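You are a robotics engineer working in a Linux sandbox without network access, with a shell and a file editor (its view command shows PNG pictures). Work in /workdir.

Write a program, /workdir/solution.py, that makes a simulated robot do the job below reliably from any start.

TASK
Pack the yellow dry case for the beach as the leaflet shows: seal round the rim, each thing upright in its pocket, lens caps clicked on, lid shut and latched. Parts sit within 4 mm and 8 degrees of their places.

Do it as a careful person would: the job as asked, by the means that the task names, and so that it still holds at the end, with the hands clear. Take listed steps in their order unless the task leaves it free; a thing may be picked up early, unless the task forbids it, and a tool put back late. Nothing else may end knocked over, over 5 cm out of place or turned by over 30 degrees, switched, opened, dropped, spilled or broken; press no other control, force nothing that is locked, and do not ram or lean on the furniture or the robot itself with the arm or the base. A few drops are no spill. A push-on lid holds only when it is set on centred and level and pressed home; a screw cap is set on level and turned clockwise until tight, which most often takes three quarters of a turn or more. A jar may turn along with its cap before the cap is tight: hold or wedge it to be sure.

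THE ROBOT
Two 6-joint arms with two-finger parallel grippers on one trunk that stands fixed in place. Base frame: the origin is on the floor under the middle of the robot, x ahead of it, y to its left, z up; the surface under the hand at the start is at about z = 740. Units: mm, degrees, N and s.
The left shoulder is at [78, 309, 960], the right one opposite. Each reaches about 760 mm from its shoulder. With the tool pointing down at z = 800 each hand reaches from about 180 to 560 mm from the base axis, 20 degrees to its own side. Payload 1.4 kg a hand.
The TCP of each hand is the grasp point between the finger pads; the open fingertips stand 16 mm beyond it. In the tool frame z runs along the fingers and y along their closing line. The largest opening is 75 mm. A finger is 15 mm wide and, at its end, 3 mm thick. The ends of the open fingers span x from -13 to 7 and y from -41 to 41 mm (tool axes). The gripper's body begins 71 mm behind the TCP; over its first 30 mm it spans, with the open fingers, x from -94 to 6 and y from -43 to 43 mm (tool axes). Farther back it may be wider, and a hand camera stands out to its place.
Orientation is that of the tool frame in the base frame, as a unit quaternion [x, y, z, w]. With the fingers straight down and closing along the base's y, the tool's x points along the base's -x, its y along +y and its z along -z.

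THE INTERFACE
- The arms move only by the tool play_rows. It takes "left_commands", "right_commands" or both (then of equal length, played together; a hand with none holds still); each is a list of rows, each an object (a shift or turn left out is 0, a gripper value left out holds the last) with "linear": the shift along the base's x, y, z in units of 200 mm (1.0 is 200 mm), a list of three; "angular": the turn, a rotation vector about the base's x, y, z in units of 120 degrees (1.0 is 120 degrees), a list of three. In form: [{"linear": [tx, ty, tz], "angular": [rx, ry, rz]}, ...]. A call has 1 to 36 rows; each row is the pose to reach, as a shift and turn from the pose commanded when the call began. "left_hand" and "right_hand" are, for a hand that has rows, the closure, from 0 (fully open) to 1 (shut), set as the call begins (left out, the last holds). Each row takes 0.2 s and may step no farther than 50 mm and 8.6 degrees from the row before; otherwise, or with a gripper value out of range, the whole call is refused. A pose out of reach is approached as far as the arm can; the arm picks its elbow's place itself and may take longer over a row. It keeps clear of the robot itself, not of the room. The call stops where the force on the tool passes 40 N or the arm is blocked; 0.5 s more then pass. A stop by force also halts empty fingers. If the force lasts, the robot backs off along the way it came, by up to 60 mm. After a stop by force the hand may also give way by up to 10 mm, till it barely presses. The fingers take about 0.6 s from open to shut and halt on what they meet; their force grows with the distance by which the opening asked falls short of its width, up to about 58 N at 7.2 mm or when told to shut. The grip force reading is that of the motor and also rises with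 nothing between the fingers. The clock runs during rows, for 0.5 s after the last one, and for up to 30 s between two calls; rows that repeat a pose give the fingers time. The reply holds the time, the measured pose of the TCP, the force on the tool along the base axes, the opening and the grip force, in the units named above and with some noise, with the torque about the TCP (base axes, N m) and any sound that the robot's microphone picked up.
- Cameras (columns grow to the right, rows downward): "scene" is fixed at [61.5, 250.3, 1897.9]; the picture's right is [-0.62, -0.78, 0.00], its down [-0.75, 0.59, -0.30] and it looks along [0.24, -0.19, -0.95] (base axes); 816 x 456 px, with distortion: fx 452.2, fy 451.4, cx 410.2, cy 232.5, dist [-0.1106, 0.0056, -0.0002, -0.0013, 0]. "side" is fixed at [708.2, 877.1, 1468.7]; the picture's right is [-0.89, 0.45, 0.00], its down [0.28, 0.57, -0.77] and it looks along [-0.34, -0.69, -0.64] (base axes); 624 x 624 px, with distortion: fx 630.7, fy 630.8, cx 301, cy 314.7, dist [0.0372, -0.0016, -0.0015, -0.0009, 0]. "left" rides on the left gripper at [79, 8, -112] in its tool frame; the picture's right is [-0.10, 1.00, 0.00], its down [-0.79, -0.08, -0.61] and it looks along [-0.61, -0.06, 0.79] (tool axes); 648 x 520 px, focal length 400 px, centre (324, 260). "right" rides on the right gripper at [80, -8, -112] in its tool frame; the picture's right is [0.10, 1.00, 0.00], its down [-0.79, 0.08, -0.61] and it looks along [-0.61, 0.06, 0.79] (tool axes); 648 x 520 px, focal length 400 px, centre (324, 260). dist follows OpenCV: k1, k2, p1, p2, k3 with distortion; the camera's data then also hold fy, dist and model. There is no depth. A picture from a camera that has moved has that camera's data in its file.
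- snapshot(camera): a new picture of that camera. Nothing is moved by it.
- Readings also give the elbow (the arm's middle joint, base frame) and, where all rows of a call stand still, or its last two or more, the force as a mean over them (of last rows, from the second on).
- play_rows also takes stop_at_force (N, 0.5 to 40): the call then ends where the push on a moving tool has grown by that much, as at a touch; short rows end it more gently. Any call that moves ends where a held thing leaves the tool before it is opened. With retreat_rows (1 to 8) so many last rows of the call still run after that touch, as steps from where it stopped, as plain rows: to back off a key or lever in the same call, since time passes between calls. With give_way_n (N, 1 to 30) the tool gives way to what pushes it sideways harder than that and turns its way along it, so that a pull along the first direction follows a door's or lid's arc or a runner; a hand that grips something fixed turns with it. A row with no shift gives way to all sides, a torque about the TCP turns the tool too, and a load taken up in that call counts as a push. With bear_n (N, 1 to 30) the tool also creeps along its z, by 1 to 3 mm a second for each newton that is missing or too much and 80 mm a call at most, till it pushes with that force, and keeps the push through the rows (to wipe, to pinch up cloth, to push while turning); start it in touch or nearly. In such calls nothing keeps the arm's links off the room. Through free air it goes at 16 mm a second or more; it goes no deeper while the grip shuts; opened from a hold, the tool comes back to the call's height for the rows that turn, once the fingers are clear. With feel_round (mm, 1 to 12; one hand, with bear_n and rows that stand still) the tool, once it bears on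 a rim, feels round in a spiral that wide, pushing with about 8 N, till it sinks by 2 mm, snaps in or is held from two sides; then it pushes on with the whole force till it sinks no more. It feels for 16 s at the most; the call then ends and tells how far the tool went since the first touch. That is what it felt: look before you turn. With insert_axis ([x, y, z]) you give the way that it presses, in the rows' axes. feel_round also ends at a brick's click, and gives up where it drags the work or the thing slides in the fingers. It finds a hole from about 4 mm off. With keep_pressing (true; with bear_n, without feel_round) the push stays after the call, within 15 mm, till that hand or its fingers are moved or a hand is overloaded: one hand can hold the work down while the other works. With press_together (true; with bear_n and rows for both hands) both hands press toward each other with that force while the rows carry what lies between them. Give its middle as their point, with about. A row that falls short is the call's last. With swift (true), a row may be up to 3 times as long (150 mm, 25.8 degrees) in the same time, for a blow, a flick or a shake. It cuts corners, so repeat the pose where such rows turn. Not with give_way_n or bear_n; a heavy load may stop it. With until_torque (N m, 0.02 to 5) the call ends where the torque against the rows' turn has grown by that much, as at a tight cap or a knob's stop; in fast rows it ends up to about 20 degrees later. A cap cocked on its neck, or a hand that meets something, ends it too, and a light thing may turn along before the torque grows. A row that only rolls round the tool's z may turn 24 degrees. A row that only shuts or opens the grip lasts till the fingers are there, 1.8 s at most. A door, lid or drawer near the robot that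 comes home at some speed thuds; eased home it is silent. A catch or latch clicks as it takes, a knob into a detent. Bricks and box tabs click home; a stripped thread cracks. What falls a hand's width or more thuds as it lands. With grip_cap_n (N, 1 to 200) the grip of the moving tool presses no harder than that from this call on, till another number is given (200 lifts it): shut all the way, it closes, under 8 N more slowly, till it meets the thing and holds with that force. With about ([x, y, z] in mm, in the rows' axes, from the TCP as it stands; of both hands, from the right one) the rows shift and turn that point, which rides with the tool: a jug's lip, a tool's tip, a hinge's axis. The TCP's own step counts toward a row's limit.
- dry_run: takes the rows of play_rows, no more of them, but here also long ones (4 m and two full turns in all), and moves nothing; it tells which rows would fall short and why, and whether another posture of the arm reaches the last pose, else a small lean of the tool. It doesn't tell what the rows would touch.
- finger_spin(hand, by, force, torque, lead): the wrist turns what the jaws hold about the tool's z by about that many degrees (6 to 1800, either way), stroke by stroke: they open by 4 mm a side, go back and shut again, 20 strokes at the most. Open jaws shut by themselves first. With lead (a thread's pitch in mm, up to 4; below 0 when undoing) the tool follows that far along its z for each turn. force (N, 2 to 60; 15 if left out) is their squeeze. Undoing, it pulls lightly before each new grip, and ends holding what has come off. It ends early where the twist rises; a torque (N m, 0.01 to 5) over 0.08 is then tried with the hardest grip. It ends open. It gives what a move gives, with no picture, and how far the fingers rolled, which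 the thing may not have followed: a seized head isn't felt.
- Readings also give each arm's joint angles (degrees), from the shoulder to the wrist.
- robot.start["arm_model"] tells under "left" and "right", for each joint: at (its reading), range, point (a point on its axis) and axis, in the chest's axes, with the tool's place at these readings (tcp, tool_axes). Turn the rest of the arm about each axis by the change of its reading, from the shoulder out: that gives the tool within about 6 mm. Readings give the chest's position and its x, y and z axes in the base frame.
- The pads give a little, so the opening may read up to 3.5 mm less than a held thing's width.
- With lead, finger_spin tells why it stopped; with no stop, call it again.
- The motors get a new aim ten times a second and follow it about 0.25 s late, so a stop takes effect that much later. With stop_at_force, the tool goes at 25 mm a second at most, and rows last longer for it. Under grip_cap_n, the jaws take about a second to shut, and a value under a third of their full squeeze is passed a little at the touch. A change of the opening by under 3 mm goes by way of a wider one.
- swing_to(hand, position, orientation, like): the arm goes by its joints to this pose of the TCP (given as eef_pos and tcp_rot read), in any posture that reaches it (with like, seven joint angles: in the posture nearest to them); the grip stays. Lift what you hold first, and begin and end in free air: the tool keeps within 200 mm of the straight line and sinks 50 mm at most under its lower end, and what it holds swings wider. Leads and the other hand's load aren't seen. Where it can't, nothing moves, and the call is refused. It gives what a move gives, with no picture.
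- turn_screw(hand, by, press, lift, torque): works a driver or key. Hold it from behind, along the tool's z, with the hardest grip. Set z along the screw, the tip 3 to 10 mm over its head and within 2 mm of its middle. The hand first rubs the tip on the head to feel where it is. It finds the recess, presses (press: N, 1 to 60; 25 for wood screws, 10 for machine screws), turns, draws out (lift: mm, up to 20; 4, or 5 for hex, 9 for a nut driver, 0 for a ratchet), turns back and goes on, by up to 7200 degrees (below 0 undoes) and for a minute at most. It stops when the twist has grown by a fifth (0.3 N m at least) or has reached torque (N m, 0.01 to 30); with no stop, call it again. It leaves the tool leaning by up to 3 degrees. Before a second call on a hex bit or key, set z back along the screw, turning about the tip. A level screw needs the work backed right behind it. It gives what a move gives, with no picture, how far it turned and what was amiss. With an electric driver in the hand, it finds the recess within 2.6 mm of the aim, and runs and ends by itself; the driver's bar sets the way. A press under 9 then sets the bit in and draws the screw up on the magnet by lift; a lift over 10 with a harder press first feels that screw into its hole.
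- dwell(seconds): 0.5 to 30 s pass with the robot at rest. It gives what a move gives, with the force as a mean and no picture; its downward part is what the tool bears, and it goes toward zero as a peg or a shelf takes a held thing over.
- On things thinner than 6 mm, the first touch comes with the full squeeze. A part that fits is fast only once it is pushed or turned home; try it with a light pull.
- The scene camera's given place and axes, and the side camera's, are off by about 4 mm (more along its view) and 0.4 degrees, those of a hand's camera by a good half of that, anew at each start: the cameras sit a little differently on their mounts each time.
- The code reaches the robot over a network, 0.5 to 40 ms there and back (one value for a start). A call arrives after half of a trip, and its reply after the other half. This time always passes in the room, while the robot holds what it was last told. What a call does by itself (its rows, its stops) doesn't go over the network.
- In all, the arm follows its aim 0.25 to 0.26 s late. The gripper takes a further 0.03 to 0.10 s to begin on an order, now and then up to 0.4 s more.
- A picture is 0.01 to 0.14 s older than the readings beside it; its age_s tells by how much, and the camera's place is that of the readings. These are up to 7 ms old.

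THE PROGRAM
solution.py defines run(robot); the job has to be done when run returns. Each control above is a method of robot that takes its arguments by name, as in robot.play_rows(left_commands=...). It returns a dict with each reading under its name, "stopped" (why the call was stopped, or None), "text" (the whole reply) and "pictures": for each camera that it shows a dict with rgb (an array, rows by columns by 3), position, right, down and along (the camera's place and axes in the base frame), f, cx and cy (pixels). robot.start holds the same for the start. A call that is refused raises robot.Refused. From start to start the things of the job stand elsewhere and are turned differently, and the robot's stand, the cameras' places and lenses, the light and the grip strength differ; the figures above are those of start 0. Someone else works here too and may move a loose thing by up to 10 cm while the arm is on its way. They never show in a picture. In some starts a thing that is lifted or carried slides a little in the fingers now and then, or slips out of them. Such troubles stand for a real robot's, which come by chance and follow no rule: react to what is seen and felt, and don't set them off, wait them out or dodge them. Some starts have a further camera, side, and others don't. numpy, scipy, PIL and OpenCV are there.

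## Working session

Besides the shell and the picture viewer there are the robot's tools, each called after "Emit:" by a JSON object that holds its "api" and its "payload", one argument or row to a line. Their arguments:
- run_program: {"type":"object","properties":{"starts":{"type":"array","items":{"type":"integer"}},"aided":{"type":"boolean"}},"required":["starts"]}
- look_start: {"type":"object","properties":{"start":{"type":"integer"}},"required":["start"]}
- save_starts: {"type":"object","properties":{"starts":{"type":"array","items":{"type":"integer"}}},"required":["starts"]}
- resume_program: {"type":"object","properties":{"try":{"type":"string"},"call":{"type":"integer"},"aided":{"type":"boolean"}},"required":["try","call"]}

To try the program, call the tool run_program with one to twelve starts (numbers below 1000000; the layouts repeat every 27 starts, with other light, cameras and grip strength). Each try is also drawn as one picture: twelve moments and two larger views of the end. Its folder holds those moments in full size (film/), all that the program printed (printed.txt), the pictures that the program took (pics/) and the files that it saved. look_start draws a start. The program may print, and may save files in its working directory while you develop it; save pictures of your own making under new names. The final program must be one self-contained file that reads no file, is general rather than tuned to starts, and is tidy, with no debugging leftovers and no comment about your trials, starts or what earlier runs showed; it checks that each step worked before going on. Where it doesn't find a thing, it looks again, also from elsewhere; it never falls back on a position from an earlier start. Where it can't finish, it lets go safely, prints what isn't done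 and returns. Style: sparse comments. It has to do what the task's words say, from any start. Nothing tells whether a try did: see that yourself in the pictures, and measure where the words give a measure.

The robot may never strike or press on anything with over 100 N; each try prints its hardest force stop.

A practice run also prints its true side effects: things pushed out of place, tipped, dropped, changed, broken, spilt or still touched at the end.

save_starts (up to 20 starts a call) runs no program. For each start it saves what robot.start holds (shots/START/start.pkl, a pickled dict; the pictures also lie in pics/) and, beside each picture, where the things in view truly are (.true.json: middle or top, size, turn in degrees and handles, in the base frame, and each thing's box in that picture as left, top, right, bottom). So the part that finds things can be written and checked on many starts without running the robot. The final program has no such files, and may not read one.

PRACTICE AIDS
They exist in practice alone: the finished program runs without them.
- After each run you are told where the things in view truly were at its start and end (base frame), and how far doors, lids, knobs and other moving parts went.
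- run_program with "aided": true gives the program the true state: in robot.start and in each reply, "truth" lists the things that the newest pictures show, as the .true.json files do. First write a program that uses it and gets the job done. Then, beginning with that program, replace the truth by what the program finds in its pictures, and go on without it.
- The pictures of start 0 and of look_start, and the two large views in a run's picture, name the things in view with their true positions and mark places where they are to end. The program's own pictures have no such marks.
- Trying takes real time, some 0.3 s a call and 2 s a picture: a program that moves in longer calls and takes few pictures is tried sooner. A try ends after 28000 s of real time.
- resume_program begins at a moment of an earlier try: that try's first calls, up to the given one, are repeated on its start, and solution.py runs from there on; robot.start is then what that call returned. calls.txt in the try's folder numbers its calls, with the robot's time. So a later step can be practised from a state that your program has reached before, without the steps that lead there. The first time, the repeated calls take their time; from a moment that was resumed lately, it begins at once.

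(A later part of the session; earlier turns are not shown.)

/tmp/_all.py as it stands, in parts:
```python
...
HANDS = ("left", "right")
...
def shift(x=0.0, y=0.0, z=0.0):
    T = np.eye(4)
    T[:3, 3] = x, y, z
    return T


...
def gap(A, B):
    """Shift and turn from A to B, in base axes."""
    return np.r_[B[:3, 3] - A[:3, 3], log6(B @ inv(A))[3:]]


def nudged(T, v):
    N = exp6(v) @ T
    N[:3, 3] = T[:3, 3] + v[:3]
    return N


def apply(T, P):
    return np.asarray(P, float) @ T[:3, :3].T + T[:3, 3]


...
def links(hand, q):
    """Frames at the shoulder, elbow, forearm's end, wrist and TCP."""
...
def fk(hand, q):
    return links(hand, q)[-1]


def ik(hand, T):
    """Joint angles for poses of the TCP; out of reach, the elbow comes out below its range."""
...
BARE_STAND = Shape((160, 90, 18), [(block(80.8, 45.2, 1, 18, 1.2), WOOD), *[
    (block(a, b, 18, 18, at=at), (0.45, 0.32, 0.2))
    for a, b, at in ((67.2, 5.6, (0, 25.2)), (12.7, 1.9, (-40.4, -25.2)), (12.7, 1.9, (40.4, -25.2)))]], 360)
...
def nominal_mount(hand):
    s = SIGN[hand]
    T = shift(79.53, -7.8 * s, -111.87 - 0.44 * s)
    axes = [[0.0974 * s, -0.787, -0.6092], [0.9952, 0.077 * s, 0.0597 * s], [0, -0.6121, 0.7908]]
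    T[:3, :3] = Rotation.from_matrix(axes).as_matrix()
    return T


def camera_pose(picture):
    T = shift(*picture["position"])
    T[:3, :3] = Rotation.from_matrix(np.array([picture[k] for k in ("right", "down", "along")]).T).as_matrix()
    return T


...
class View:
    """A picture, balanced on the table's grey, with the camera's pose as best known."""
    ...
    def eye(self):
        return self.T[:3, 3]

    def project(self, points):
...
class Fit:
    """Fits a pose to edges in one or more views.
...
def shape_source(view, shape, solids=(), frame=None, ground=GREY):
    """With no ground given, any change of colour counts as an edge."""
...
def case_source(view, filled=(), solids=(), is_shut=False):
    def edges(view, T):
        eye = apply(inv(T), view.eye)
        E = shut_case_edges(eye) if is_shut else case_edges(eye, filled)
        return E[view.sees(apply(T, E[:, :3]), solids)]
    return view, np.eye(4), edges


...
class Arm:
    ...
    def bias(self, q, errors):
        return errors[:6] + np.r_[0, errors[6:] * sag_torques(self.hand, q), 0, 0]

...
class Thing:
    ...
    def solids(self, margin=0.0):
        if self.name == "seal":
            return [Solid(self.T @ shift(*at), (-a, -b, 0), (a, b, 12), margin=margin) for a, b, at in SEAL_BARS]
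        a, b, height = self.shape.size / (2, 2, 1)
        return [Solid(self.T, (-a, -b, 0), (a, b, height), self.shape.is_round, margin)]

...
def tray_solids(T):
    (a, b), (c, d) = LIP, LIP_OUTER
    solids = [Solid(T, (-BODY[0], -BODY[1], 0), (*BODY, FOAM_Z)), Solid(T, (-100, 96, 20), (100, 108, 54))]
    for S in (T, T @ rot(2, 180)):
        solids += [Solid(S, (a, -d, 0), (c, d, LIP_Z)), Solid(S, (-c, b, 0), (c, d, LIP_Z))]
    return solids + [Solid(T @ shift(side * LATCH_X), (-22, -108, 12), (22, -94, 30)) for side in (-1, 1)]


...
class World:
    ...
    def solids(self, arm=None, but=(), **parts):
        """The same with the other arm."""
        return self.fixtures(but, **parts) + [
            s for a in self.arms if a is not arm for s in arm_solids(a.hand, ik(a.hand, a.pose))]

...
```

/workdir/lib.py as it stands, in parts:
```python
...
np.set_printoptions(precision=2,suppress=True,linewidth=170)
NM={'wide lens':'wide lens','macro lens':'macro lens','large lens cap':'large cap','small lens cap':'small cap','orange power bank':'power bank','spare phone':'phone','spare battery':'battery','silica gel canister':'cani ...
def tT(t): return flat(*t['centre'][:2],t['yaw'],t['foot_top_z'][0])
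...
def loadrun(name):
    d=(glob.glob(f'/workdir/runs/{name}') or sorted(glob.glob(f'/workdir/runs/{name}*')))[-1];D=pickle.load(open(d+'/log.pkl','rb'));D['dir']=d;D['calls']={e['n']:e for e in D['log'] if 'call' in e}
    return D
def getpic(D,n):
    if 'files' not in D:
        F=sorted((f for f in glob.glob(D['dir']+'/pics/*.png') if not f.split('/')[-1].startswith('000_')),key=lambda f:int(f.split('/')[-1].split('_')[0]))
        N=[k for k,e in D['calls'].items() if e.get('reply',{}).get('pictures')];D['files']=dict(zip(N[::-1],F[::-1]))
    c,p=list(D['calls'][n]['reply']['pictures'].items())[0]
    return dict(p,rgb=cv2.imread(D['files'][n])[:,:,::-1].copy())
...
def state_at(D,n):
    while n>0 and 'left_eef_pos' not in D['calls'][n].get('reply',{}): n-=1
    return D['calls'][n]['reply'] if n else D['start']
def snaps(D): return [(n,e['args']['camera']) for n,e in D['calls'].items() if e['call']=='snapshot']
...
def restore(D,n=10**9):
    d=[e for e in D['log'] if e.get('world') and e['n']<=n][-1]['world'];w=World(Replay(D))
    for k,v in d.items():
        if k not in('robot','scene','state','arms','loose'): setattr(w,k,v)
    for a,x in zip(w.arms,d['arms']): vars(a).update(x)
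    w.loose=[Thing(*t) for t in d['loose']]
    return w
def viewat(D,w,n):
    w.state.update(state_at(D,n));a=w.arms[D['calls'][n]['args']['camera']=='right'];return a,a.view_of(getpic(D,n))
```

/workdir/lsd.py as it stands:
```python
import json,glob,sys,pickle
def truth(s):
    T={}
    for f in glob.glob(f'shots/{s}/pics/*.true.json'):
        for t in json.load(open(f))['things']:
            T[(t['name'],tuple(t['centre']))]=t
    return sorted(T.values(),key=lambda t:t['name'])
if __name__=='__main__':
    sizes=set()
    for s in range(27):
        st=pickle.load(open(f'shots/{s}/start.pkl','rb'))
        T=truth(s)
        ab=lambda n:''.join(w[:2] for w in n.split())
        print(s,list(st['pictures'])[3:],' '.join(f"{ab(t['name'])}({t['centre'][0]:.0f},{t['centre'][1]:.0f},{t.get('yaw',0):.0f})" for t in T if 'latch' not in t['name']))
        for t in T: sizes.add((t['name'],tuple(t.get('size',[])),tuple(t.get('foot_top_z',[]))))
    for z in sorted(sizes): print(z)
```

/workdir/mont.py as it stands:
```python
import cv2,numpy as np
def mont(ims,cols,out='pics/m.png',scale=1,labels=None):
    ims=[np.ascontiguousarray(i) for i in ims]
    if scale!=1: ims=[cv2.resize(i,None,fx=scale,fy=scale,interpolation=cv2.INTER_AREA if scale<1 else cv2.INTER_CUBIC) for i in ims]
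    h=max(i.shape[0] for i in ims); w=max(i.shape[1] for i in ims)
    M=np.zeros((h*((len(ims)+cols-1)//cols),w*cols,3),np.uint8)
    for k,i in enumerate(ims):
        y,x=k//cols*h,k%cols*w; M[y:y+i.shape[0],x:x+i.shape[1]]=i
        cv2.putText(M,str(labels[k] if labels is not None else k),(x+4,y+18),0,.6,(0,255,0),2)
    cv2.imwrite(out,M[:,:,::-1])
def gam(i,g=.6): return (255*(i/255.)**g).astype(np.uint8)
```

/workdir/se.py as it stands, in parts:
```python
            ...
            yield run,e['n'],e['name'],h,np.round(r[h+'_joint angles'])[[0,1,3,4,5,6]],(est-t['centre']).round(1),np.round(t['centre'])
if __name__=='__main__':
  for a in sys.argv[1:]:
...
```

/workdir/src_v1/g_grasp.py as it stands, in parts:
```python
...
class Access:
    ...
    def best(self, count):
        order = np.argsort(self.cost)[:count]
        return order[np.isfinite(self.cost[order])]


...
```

View /workdir/pics/m.png

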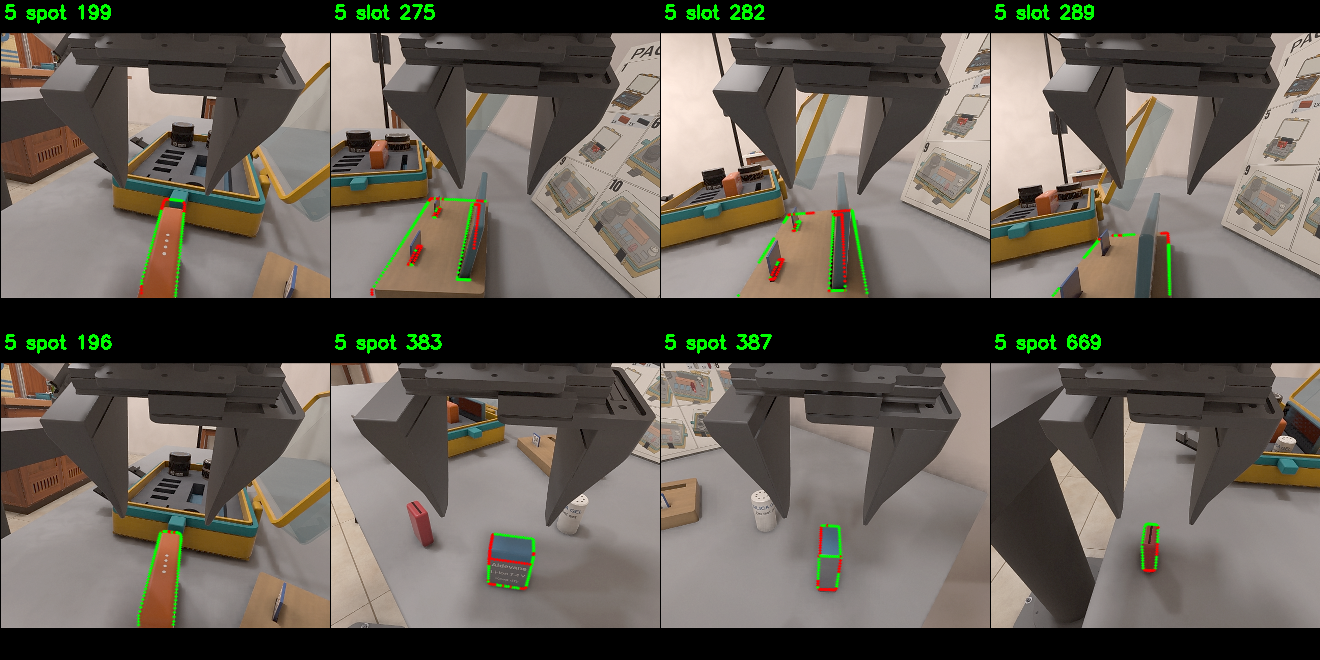

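```bash
cd /workdir && cat > tj.py <<'E'
from lib import *
# true joint errors per view
def truejoints(D,w,n):
    arm,view=viewat(D,w,n);tr=state_at(D,n).get('truth',[]);src=[]
    things=[Thing(NM[t['name']],tT(t)) for t in tr if t['name'] in NM and NM[t['name']] not in('case','stand') and t['tilt']<2]
    case=[tT(t) for t in D['start']['truth'] if t['name']=='dry case'][0]
    ph=[tT(t) for t in D['start']['truth'] if t['name']=='spare phone'];S=[s for t in things for s in t.solids()]
    def wrapsrc(s,M):
        def edges(view,T):
            E=s[2](view,T@M).copy();E[:,:3]=apply(M,E[:,:3]);E[:,3:6]=E[:,3:6]@M[:3,:3].T;E[:,6:9]=E[:,6:9]@M[:3,:3].T;return E
        return view,np.eye(4),edges
    src=[wrapsrc(case_source(view,w.filled,S),case)]+[wrapsrc(shape_source(view,t.shape,[s for u in things if u is not t for s in u.solids()]+tray_solids(case)),t.T) for t in things if t.T[2,3]<742]
    if ph: src.append(wrapsrc(shape_source(view,BARE_STAND,S),ph[0]@shift(0,-25,-6)))
    q=ik(arm.hand,view.read);best=None;off=w.case@inv(case)
    for d4,d5 in ((0,0),(0,-7),(0,7),(-7,0)):
        T0=view.T@inv(fk(arm.hand,q+arm.bias(q,arm.errors)+[0,0,0,d4,d5,0])@arm.mount)@off
        f=Fit(src,T0,(6,6,5,2,2,2),view.T);f=Fit(src,f.T,(4,4,4,1,1,1),view.T)
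        if best is None or f.quality*min(f.count,150)>best.quality*min(best.count,150): best=f
    return q,ik(arm.hand,inv(best.T)@view.T@inv(arm.mount))-q,best
if __name__=='__main__':
  D=loadrun(sys.argv[1]);w=restore(D,int(sys.argv[3]))
  for n,c in snaps(D):
    if c==sys.argv[2] and n<int(sys.argv[4]):
        if n>60: w.filled=restore(D,n).filled
        else: w.filled=[]
        q,e,f=truejoints(D,w,n)
        if f.quality>.55 and f.count>120: print(n,q.round(),'pitch',round(q[1:4].sum()),e.round(1),round(f.quality,2),f.count,flush=True)
E
export OMP_NUM_THREADS=1; (python3 - 027_start5 right 100 400 < tj.py > /tmp/a.txt & python3 - 028_start5 right 100 310 < tj.py > /tmp/b.txt; wait); sed 's/  */ /g' /tmp/a.txt; awk '$1>60' /tmp/b.txt | sed 's/  */ /g'
```

```text
17 [ 62. 36. 53. 73. -25. -83.] pitch 162 [-4.7 4. -3.5 8.3 3.1 -6.9] 0.93 922
19 [ 28. 15. 107. 20. 29. 86.] pitch 142 [-3.6 8.1 -8.8 13.3 3.6 -5.3] 0.93 908
21 [ 50. 10. 118. 4. -3. -95.] pitch 132 [-5.8 5.6 -4.2 9.4 5.9 -5.9] 0.89 1097
23 [44. 49. 53. 53. -1. 59.] pitch 154 [ -3.6 9.7 -14.9 16.1 2.9 -5.3] 0.91 846
25 [ 35. 46. 49. 63. 20. -111.] pitch 159 [ -3. 11.6 -18.1 18.5 2.5 -4.9] 0.89 1172
27 [ 34. 32. 66. 63. -26. -60.] pitch 161 [ -2.8 8.4 -10.8 11.7 2.3 -5. ] 0.75 410
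29 [ 14. 28. 65. 75. -24. -39.] pitch 169 [ -2.1 8.4 -10.2 10.8 2.5 -3.5] 0.66 276
31 [ 60. 0. 102. 77. -20. -8.] pitch 179 [-7.7 3.1 -1. 5.6 1.7 -9.8] 0.81 518
33 [ 44. 25. 71. 73. -23. -37.] pitch 168 [-4.3 6.4 -7. 9.3 2.5 -6.3] 0.81 735
196 [ 17. 31. 94. 39. 27. -77.] pitch 163 [ -0.4 8.4 -11.9 15. 2.1 -4.4] 0.85 442
204 [ 17. 33. 90. 41. 27. -78.] pitch 164 [ -0.5 8.6 -12.2 15. 2.1 -4.1] 0.79 446
212 [ 8. 36. 93. 40. 47. -88.] pitch 169 [ -1.6 8.9 -13.5 16.5 1.9 -4.2] 0.79 526
222 [ 37. 43. 82. 10. 34. -40.] pitch 135 [ -3.5 7.6 -11.5 16.8 4. -5.2] 0.77 334
225 [ 37. 43. 85. 5. 35. -40.] pitch 133 [ -3.5 7.3 -11.2 16.8 4. -5.1] 0.75 371
235 [ 35. 39. 88. 7. 37. -42.] pitch 135 [ -3.3 7.6 -11.2 16.7 3.8 -5.2] 0.88 350
239 [ 8. 45. 69. 37. 28. -54.] pitch 151 [ -1.5 11.1 -18.3 18.4 2.3 -3.5] 0.76 431
247 [ 8. 49. 63. 40. 29. -54.] pitch 152 [ -1.4 12.9 -21.3 19.8 2.5 -3.6] 0.72 513
249 [ 36. 57. 48. 41. 25. -47.] pitch 146 [ -3.2 13.4 -23. 22. 3.1 -4.8] 0.83 239
252 [ 36. 61. 45. 42. 26. -46.] pitch 148 [ -3.1 14.3 -25. 23.2 3.1 -4.7] 0.86 298
262 [ 35. 57. 45. 44. 26. -47.] pitch 146 [ -2.8 14.4 -24.8 22.7 3.1 -4.7] 0.97 249
293 [ 4. -9. 145. 16. 7. -33.] pitch 152 [ 8.7 10.9 -6.9 6.3 0.7 -1.6] 0.67 285
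298 [ 31. 12. 98. 74. -20. 10.] pitch 184 [ 7.8 5.4 -5.8 7.5 1.6 -2.6] 0.72 216
300 [-27. 23. 93. 74. 10. 3.] pitch 190 [ 2. 8.1 -9.7 10.6 3. 0.6] 0.82 250
311 [ 9. 3. 104. 68. -3. -56.] pitch 175 [ 0.4 7.6 -6. 7.3 2.4 -3.3] 0.75 285
313 [ 27. 13. 104. 67. -19. 6.] pitch 184 [-4.5 7.9 -8. 8.8 1.8 -6.2] 0.78 163
318 [ -9. 29. 99. 25. 9. -34.] pitch 153 [ 0.1 7.2 -9.1 10.9 1.7 -0.6] 0.72 264
322 [ 19. -7. 142. 27. -28. 69.] pitch 162 [ 4.7 9.4 -5.9 4.8 0.7 0.8] 0.74 232
327 [ 33. 10. 99. 74. -19. 10.] pitch 184 [ 4.3 6.6 -6.4 7.9 1.7 -4. ] 0.75 192
329 [-24. 25. 91. 75. 11. 1.] pitch 190 [ 1.5 8.4 -10.4 11.1 2.8 0.3] 0.79 266
340 [ 11. 7. 109. 61. -3. -56.] pitch 177 [ 3.4 8. -7.2 8.3 2.3 -3.6] 0.73 291
342 [ 19. 23. 93. 73. -16. 19.] pitch 189 [ -3.3 8.5 -10.4 11. 1.7 -4.7] 0.79 167
344 [ 7. 14. 90. 79. -2. 100.] pitch 184 [-3.2 7.8 -8.1 9.5 3. -4.9] 0.76 226
359 [ 54. 50. 57. 46. -22. 51.] pitch 153 [-4. 6.1 -8.1 11.2 3.3 -6.1] 0.82 297
362 [ 54. 53. 59. 42. -23. 53.] pitch 154 [-4.3 6.9 -9.7 12.4 3.4 -6. ] 0.76 274
379 [ 57. 52. 57. 46. -25. 57.] pitch 155 [-4.5 6.2 -8.3 11.2 3.3 -6.2] 0.84 275
383 [ 7. -5. 141. 21. 5. -31.] pitch 157 [ 1.5 9.7 -6.7 6.9 2.6 -2.6] 0.71 220
387 [ 5. -3. 138. 27. -17. 60.] pitch 162 [ 3. 10. -7.2 6.5 2.2 -0.2] 0.75 194
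391 [ -0. -6. 142. 21. 6. -37.] pitch 157 [-1. 10.4 -7. 6.7 2.6 -2.6] 0.77 240
398 [-27. 23. 94. 74. 12. 0.] pitch 191 [ 2.2 8.2 -10.3 11.2 2.8 0.9] 0.82 244
199 [ 17. 31. 93. 39. 27. -76.] pitch 163 [ 1. 8.5 -12. 15. 2.1 -4.4] 0.85 425
215 [ 42. 27. 75. 66. -24. -38.] pitch 168 [ 1.3 6.4 -7.1 9.4 2.3 -6. ] 0.82 491
217 [ 23. 36. 68. 65. -3. -76.] pitch 168 [ -2.7 9.6 -13.7 14.3 2.2 -4.2] 0.7 446
222 [11. 49. 73. 53. 12. 72.] pitch 174 [ -1.6 10.1 -17.1 17.2 1.7 -2.9] 0.66 230
232 [ 31. 40. 86. 43. -3. -87.] pitch 168 [ -3.6 8.6 -12.8 14.9 2.8 -5.3] 0.74 151
240 [ 31. 40. 90. 39. -2. -87.] pitch 169 [-3.2 7. -7.9 9.6 2.5 -5.1] 0.74 151
275 [ 1. 43. 72. 37. 28. -57.] pitch 152 [ -0.8 11.2 -17.9 17.6 2.1 -2.6] 0.74 489
282 [ 0. 54. 57. 47. 42. -59.] pitch 159 [ -0.6 14.3 -21.8 21.7 2. -2.7] 0.73 548
289 [ -1. 56. 55. 43. 47. -57.] pitch 154 [ -1.3 13.4 -21. 21.6 2.1 -3.2] 0.65 470
299 [ 1. 55. 56. 43. 46. -56.] pitch 154 [ -1.3 13. -20.8 21. 2.3 -3.2] 0.69 464
309 [ -0. 57. 52. 45. 47. -57.] pitch 155 [ -0.7 15.7 -21.7 22.7 1.9 -2.8] 0.58 474
```

```bash
cd /workdir && cat > t.py <<'E'
from lib import *
D=loadrun('027_start5');w=restore(D,100)
ims=[];N=[k for k,c in snaps(D) if c=='scene' and 285<k<345][:6]
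for n in N:
    p=getpic(D,n);v=View(p,camera_pose(p));im=cv2.resize(gam(p['rgb']),None,fx=2,fy=2);r=state_at(D,n);w.state.update(r)
    for a in w.arms:
        for T in links(a.hand,ik(a.hand,a.read)): cv2.circle(im,tuple((2*v.project(T[None,:3,3])[0]).astype(int).tolist()),4,(255,0,0),-1)
    print(n,r['right_joint angles'],r['t'],r['right_wrist_force'],r['right_torque']);ims.append(cv2.resize(im[400:,500:1012],(330,330)))
mont(ims[:4],4,labels=list(map(str,N)))
for n in range(288,320):
    e=D['calls'][n];r=e['reply']
    if 'right_commands' in e['args']: print(n,r['t'],len(e['args']['right_commands']),r['right_joint angles'],r['right_wrist_force'])
E
python3 - < t.py; export OMP_NUM_THREADS=1; python3 - 027_start5 left 100 50 < tj.py | sed 's/  */ /g'; python3 - 028_start24 right 100 50 < tj.py | sed 's/  */ /g'
```

```text
291 [-44.9, -54.0, 0.0, 115.2, 69.9, 93.9, 2.9] 626.5 [-0.1, -0.6, 0.3] [-0.02, -0.04, 0.02]
295 [-45.0, -54.8, 0.0, 116.9, 70.0, 94.1, 4.0] 633.8 [-1.9, -1.4, -2.0] [-0.05, -0.01, 0.13]
308 [-43.9, -54.6, 0.0, 116.1, 70.3, 93.2, 3.8] 684.4 [-1.6, -2.1, 0.9] [-0.04, -0.02, 0.08]
316 [-46.0, -54.0, 0.0, 116.4, 69.7, 93.5, 3.0] 705.8 [-0.9, -1.4, -0.8] [-0.03, -0.03, 0.12]
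320 [-48.4, -55.0, 0.0, 116.7, 69.9, 91.4, 1.5] 713.8 [-1.1, -2.0, 2.6] [-0.05, -0.04, 0.06]
324 [-43.9, -52.9, 0.0, 115.5, 70.7, 93.1, 2.3] 719.7 [-1.8, -1.2, -1.0] [0.03, 0.06, 0.06]
292 630.1 15 [4.2, -8.9, 0.0, 145.4, 16.0, 82.6, -32.8] [-0.8, 1.2, 2.1]
294 633.8 15 [-45.0, -54.8, 0.0, 116.9, 70.0, 94.1, 4.0] [-1.9, -1.4, -2.0]
297 639.8 15 [31.2, 12.2, 0.0, 97.9, 74.0, 110.5, 10.0] [-2.2, -1.0, 0.1]
299 649.7 12 [-27.3, 23.3, 0.0, 93.1, 73.8, 79.9, 2.8] [-3.3, 1.1, -2.1]
301 653.1 12 [5.1, -54.2, 0.0, 116.6, 69.8, 94.1, 5.1] [-0.4, 2.0, 2.7]
307 684.4 9 [-43.9, -54.6, 0.0, 116.1, 70.3, 93.2, 3.8] [-1.6, -2.1, 0.9]
310 691.9 20 [8.7, 3.4, 0.0, 103.6, 67.9, 93.4, -56.1] [-2.8, 0.5, -0.9]
312 699.1 9 [27.5, 13.2, 0.0, 103.9, 66.7, 109.1, 6.3] [1.8, 1.1, 0.4]
315 705.8 15 [-46.0, -54.0, 0.0, 116.4, 69.7, 93.5, 3.0] [-0.9, -1.4, -0.8]
317 709.5 16 [-9.1, 28.6, 0.0, 98.8, 25.1, 81.0, -34.5] [-4.5, 0.6, 0.0]
319 713.8 16 [-48.4, -55.0, 0.0, 116.7, 69.9, 91.4, 1.5] [-1.1, -2.0, 2.6]
6 [ -8. 38. 59. 81. -21. -81.] pitch 178 [-0.2 1.8 -2.9 2.5 0.7 2.8] 0.88 881
8 [-58. -6. 141. 15. 39. 69.] pitch 150 [ 1. 1.2 -0.7 0.6 0.1 4.3] 0.83 983
10 [-19. 4. 141. -4. -5. -97.] pitch 141 [-0.1 1.3 -1.3 1.7 0.8 2.9] 0.88 563
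12 [-43. 48. 62. 74. 18. 79.] pitch 184 [ 0.4 1.4 -2.1 1.8 0.6 3. ] 0.84 888
14 [-17. 23. 101. 44. -22. 107.] pitch 167 [-0. 1.3 -1.7 2.1 0.6 2.7] 0.84 966
36 [-65. -5. 109. 79. 20. 22.] pitch 183 [ 0.6 1.1 -0.4 0.6 1.1 3.2] 0.82 941
38 [-4. 24. 71. 70. 26. 76.] pitch 164 [-0.2 0.5 -0.2 1.1 -0.1 2.5] 0.8 530
40 [17. 14. 87. 78. 21. 32.] pitch 180 [-0.1 0.6 -0.4 0.8 -0.6 2.8] 0.86 464
45 [ 17. 33. 99. 42. -15. 70.] pitch 174 [-0.6 1. -0.9 1.1 -0.5 2.2] 0.76 449
16 [ 61. 30. 68. 56. -27. -84.] pitch 155 [ 1.7 -1.3 2.4 -2.9 -1.4 5.4] 0.91 1080
18 [24. 26. 95. 30. 31. 78.] pitch 151 [ 0.4 -2.6 3.8 -4.3 -0.7 4.1] 0.91 784
20 [42. 48. 48. 63. 1. 55.] pitch 160 [ 0.8 -3.6 6.2 -5.5 -0.9 4.5] 0.91 993
22 [ 45. 26. 98. 21. -1. -102.] pitch 145 [ 1.1 -2. 3.1 -3.7 -1.3 4.7] 0.9 960
24 [ 44. 48. 49. 63. -0. -83.] pitch 160 [ 1.2 -3.6 6.5 -5.6 -1.1 4.8] 0.89 975
26 [ 27. 32. 69. 74. -23. -66.] pitch 175 [ 0.5 -2.8 4. -3.9 -0.1 4.6] 0.74 417
28 [-16. -3. 111. 75. 0. -5.] pitch 183 [-1.1 -3. 2. -2.6 -0. 2.9] 0.8 255
30 [ 49. 24. 76. 75. -23. -64.] pitch 175 [ 1.4 -1.8 2.5 -2.8 -0.5 5.3] 0.91 639
```

View /workdir/pics/m.png

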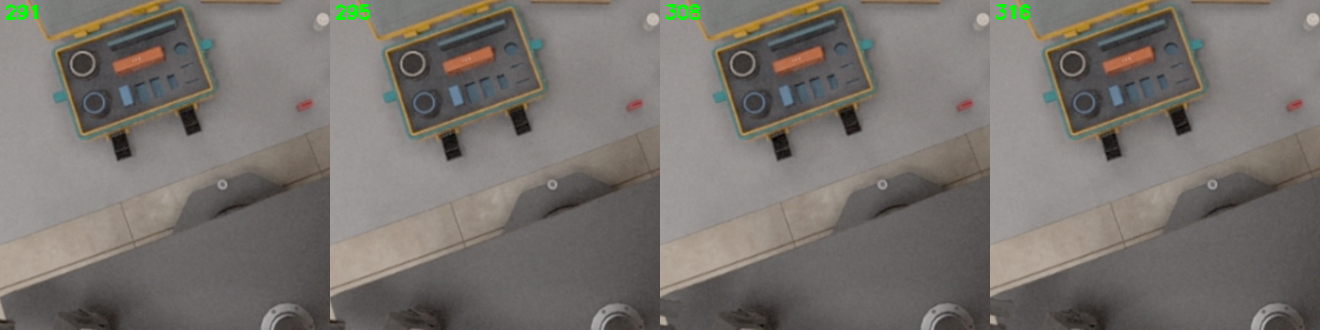

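```bash
cd /workdir && cat > lag.py <<'E'
from lib import *
def rd(r,h):
    T=shift(*r[h+'_eef_pos']);T[:3,:3]=Rotation.from_quat(r[h+'_tcp_rot']).as_matrix();return T
for d in sorted(glob.glob(f'runs/{sys.argv[1]}*')):
    D=loadrun(d[5:]);out=[]
    for h in HANDS:
        cmd=rd(D['start'],h);G=[];V=[];age=[];last=None
        for n,e in D['calls'].items():
            if 'reply' not in e: continue
            r=e['reply']
            if h+'_commands' in e['args']:
                R=e['args'][h+'_commands'];row=R[-1];step=np.r_[np.multiply(row['linear'],200),np.multiply(row['angular'],120)];cmd=nudged(cmd,step)
                if r['stopped'] or 'feel_round' in e['args'] or 'out of reach' in r['text']: cmd=rd(r,h)
                last=(n,rd(r,h),r['t']) if norm(step[:3])>100 else None
                if last: G.append(norm(gap(cmd,rd(r,h))[:3]))
            elif e['call']=='snapshot' and e['args']['camera']==h:
                p=r['pictures'][h];age.append(p.get('age_s',0))
                if last and last[0]==n-1: V.append(norm(gap(last[1],camera_pose(p)@inv(nominal_mount(h)))[:3]))
        out.append(f"{h[0]} gap {np.percentile(G,[50,90,100]).round(1)} >5:{np.mean(np.array(G)>5):.2f} moved {np.percentile(V,[50,100]).round(1)} age {np.mean(age):.2f}")
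    print(d[5:],*out)
E
python3 - 028 < lag.py | sed 's/  */ /g'
```

```text
028_start12 l gap [1.6 3. 5. ] >5:0.00 moved [0.5 1. ] age 0.04 r gap [3.9 6.3 7.5] >5:0.32 moved [0.4 0.8] age 0.04
028_start15 l gap [1.7 2.6 3. ] >5:0.00 moved [0.4 0.5] age 0.04 r gap [1.6 2.9 3.1] >5:0.00 moved [0.4 0.7] age 0.04
028_start16 l gap [2.3 3.9 5.3] >5:0.02 moved [0.6 1.2] age 0.09 r gap [ 7.7 24.6 26.3] >5:0.55 moved [0.5 0.9] age 0.09
028_start17 l gap [1.5 2.5 3.3] >5:0.00 moved [0.4 0.8] age 0.09 r gap [2.3 3.2 4.5] >5:0.00 moved [0.4 0.7] age 0.09
028_start18 l gap [1.7 3.1 7.1] >5:0.03 moved [0.4 0.8] age 0.09 r gap [2.8 8.5 9.4] >5:0.34 moved [0.5 0.9] age 0.09
028_start20 l gap [ 2.2 6.4 10.1] >5:0.16 moved [0.5 0.9] age 0.04 r gap [2. 3. 3.9] >5:0.00 moved [0.5 0.8] age 0.04
028_start21 l gap [1.4 2.7 7.5] >5:0.03 moved [0.6 1. ] age 0.03 r gap [2.9 5.5 6.5] >5:0.23 moved [0.5 1.1] age 0.03
028_start23 l gap [2.1 3.9 5.4] >5:0.05 moved [0.7 1. ] age 0.04 r gap [2.8 5. 6.4] >5:0.10 moved [0.6 0.9] age 0.04
028_start24 l gap [1.4 2.7 3.6] >5:0.00 moved [0.5 0.9] age 0.04 r gap [1.7 2.6 3.5] >5:0.00 moved [0.4 0.7] age 0.03
028_start26 l gap [2.1 3.3 3.6] >5:0.00 moved [0.6 1.1] age 0.09 r gap [1.6 2.7 3.4] >5:0.00 moved [0.6 1.1] age 0.09
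028_start28 l gap [1.4 2.1 3.3] >5:0.00 moved [0.4 1. ] age 0.03 r gap [12.3 15.4 16.5] >5:0.56 moved [0.4 0.6] age 0.03
028_start5 l gap [2.2 4.3 7.1] >5:0.06 moved [0.4 0.8] age 0.03 r gap [ 5.4 11.1 24. ] >5:0.52 moved [0.4 0.9] age 0.03
```

```bash
cd /workdir && cat > sq.py <<'E'
from lib import *
def rd(r,h):
    T=shift(*r[h+'_eef_pos']);T[:3,:3]=Rotation.from_quat(r[h+'_tcp_rot']).as_matrix();return T
D=loadrun(sys.argv[1]);h=sys.argv[2];cmd=rd(D['start'],h)
for n,e in D['calls'].items():
    r=e['reply'];k=0
    if h+'_commands' in e['args']:
        R=e['args'][h+'_commands'];k=len(R);row=R[-1];cmd=nudged(cmd,np.r_[np.multiply(row['linear'],200),np.multiply(row['angular'],120)])
        if r['stopped'] or 'feel_round' in e['args'] or 'out of reach' in r['text']: cmd=rd(r,h)
    if int(sys.argv[3])<=n<=int(sys.argv[4]) and h+'_eef_pos' in r and (k or prev): print(n,e['call'][:4],k,r['t'],ik(h,rd(r,h)).round(1),(ik(h,rd(r,h))-ik(h,cmd)).round(1),[x[:150] for x in r['text'].split('\n') if 'joints allow' in x or 'commanded' in x])
    if h+'_eef_pos' in r: prev=k
E
python3 - 028_start5 right 14 45 < sq.py | sed 's/  */ /g'; python3 - 028_start5 right 190 210 < sq.py | sed 's/  */ /g';  python3 - 027_start5 right 290 320 < sq.py | sed 's/  */ /g'
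```

```text
16 play 23 57.9 [ 61.9 36.2 53.1 73.4 -25.5 -82.7] [-0. 0.4 -1. 0.7 0.1 0.1] ["right joints allow a turn about the tool's z of: [40.0, -30.0]"]
18 play 34 66.7 [ 28.3 15.2 107.1 19.7 28.6 86.9] [ 0. -0.1 0.3 -0. -0. 0. ] ["right joints allow a turn about the tool's z of: [30.0, -210.0]"]
20 play 32 74.0 [ 49.8 10. 118.3 3.6 -3.6 -95.4] [ 0.1 0.2 -0. 0.2 -0.1 0.2] ["right joints allow a turn about the tool's z of: [220.0, -20.0]"]
22 play 26 80.2 [44.5 48.8 52.3 53. -1.5 58.9] [-0. -0.1 0.1 -0.2 0.1 -0.3] ["right joints allow a turn about the tool's z of: [50.0, -180.0]"]
24 play 26 86.3 [ 35.3 46.8 48.5 64.1 20. -110.8] [ 0.1 -0. 0.1 0.1 -0.3 0. ] ["right joints allow a turn about the tool's z of: [30.0, 0.0]"]
26 play 12 89.6 [ 34.4 31.9 66.5 62.8 -25.4 -60. ] [-0. 0. 0.5 -0.3 0.3 -0.4] ["right joints allow a turn about the tool's z of: [180.0, -50.0]"]
28 play 8 92.7 [ 14.1 28.7 64.6 75.4 -23.6 -38.3] [ 0.2 0.3 -0.5 0.5 -0. 0. ] ["right joints allow a turn about the tool's z of: [160.0, -80.0]"]
30 play 10 95.6 [ 60.3 0.1 101.8 77.1 -19.9 -7.2] [ 0.4 0.4 -0.4 0.4 -0.1 0.6] ["right joints allow a turn about the tool's z of: [130.0, -110.0]"]
32 play 6 98.0 [ 43.8 24.8 70.4 73.5 -23.5 -37.4] [ 0. 0.1 0.4 -0.5 0.1 0.2] ["right joints allow a turn about the tool's z of: [160.0, -80.0]"]
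34 play 16 102.1 [ 2.5 -54.3 115.2 71.6 -1.8 1.5] [-0.5 0.1 -0.3 0.7 0.5 -0.8] ["right joints allow a turn about the tool's z of: [80.0, -80.0]"]
35 play 0 106.1 [ 2.4 -54.2 115.1 71.7 -1.7 1.4] [-0.6 0.2 -0.4 0.8 0.6 -0.9] ["left joints allow a turn about the tool's z of: [100.0, -150.0]"]
42 play 9 120.8 [-49.4 -53.9 115. 70.8 0.7 -0.9] [-2.4 0.4 -0.5 -0.1 3. -3.2] ["right joints allow a turn about the tool's z of: [80.0, -80.0]"]
44 play 0 122.0 [-49.6 -53.9 115. 70.8 0.7 -0.7] [-2.6 0.4 -0.5 -0.1 3. -3. ] ["left joints allow a turn about the tool's z of: [70.0, -60.0]"]
197 play 2 407.6 [-46.8 -54.4 115.4 71. -2.2 2.4] [ 0.1 -0.1 -0. 0.1 0.1 0. ] ["right joints allow a turn about the tool's z of: [80.0, -80.0]"]
198 play 24 413.0 [ 17.3 31.1 93.3 38.8 26.8 -76.4] [ 0.5 0.1 -0.3 -0.3 -0.4 0.6] ["right joints allow a turn about the tool's z of: [200.0, -40.0]"]
200 play 4 414.4 [ 15.7 32.7 94.7 35.4 27.1 -74.7] [-0. -0.1 -0.1 0.4 0. -0.2] ["right joints allow a turn about the tool's z of: [200.0, -40.0]"]
201 play 7 416.4 [ 16.7 35.3 97.1 30.2 26.9 -72.3] [-0.5 -1.9 -0.6 3.2 0. 0.5] ["right joints allow a turn about the tool's z of: [200.0, -40.0]"]
202 play 7 417.6 [ 16.9 35.7 95.9 31.5 30.1 -71.6] [0. 0. 0. 0. 0. 0.] ["right joints allow a turn about the tool's z of: [200.0, -40.0]", 'stopped in row 4 (right hand): the force on the tool passed its limit at 40 N (the readings are from after the stop); the commanded pose is now the me']
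203 dwel 0 418.7 [ 17. 36.4 96.2 30.1 29. -71.7] [ 0.1 0.7 0.3 -1.4 -1.1 -0.2] []
204 play 1 419.4 [ 17. 36.4 96.2 30.1 29. -71.7] [ 0.1 0.7 0.3 -1.4 -1.1 -0.2] ["right joints allow a turn about the tool's z of: [200.0, -40.0]"]
205 play 4 420.8 [ 17. 36.4 96.2 30.1 29. -71.7] [ 0.1 0.7 0.3 -1.4 -1.1 -0.2] ["right joints allow a turn about the tool's z of: [200.0, -40.0]"]
206 play 9 423.1 [ 15. 31.6 92.1 40. 29.1 -74.4] [ 0.1 0.8 1.1 -2.7 -1.1 -0.4] ["right joints allow a turn about the tool's z of: [200.0, -40.0]"]
207 play 23 428.6 [-47.1 -53.9 115.8 70.1 -1.7 0.9] [ 3.9 0.9 1.7 -1.6 -3.1 0.8] ["right joints allow a turn about the tool's z of: [90.0, -90.0]"]
209 play 0 435.6 [-46.4 -54. 115.9 70.4 -2.8 1.8] [ 4.7 0.7 1.7 -1.3 -4.2 1.7] ["left joints allow a turn about the tool's z of: [80.0, -150.0]"]
292 play 15 630.1 [ 4.3 -8.9 145.4 16. 7.2 -32.8] [ 0.3 -0.3 -0. 0.2 -1.5 0.9] ["right joints allow a turn about the tool's z of: [160.0, -80.0]"]
294 play 15 633.8 [-45.4 -54.8 116.9 69.9 -3.8 3.8] [-0.2 -0. 0.6 -0.8 1.1 -1.1] ["right joints allow a turn about the tool's z of: [90.0, -80.0]"]
296 play 0 636.3 [-44.7 -54.7 116.8 70. -4.9 4.7] [ 0.5 0. 0.6 -0.7 0.1 -0.1] ["left joints allow a turn about the tool's z of: [70.0, -60.0]"]
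297 play 15 639.8 [ 31.2 12.2 97.9 74. -20.4 9.9] [ 0.5 0.1 -0.3 -0. -1.3 1.5] ["right joints allow a turn about the tool's z of: [110.0, -130.0]"]
299 play 12 649.7 [-27.3 23.2 93.2 73.7 10.1 2.7] [-0.5 0. -0.3 0.4 -0.1 -1.4] ["right joints allow a turn about the tool's z of: [120.0, -120.0]"]
301 play 12 653.1 [ 4.7 -54.2 116.6 69.8 -3.7 4.8] [-1.6 0.1 0. 0.1 1. -0.5] ["right joints allow a turn about the tool's z of: [100.0, -90.0]"]
302 play 0 656.9 [ 4.4 -54.2 116.6 69.9 -3.4 4.7] [-1.9 0.1 0.1 0.2 1.3 -0.7] ["left joints allow a turn about the tool's z of: [80.0, -160.0]"]
307 play 9 684.4 [-44.1 -54.6 116.1 70.3 -3.1 3.7] [-1.1 0.2 -0.4 -0.1 2.1 -2.1] ["right joints allow a turn about the tool's z of: [80.0, -80.0]"]
309 play 0 687.3 [-44. -54.5 116. 70.4 -4. 4.7] [-0.9 0.3 -0.4 0. 1.2 -1. ] ["left joints allow a turn about the tool's z of: [70.0, -60.0]"]
310 play 20 691.9 [ 8.7 3.4 103.6 67.9 -3.4 -56.1] [ 0.6 -0.3 0.7 -0.8 -0.2 0.2] ["right joints allow a turn about the tool's z of: [190.0, -60.0]"]
312 play 9 699.1 [ 27.5 13.2 103.8 66.7 -19.1 6.3] [-0.2 -0. -0.3 0.4 0.4 -0.4] ["right joints allow a turn about the tool's z of: [110.0, -130.0]"]
314 play 0 702.1 [ 27.5 13.2 103.9 66.7 -19.1 6.3] [-0.2 -0. -0.3 0.3 0.4 -0.4] ["left joints allow a turn about the tool's z of: [70.0, -60.0]"]
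315 play 15 705.8 [-46.1 -54. 116.4 69.7 -3.4 2.9] [-0.3 0.6 -0.2 -0.5 1. -1.5] ["right joints allow a turn about the tool's z of: [90.0, -90.0]"]
317 play 16 709.5 [ -9.1 28.7 98.8 25.2 9. -34.5] [ 0.1 -0.2 0.1 -0.1 -0.2 0.3] ["right joints allow a turn about the tool's z of: [160.0, -80.0]"]
319 play 16 713.8 [-48.2 -54.9 116.6 70. -1.6 1.7] [-2.4 -0.3 0. -0.2 2.9 -2.7] ["right joints allow a turn about the tool's z of: [90.0, -80.0]"]
```

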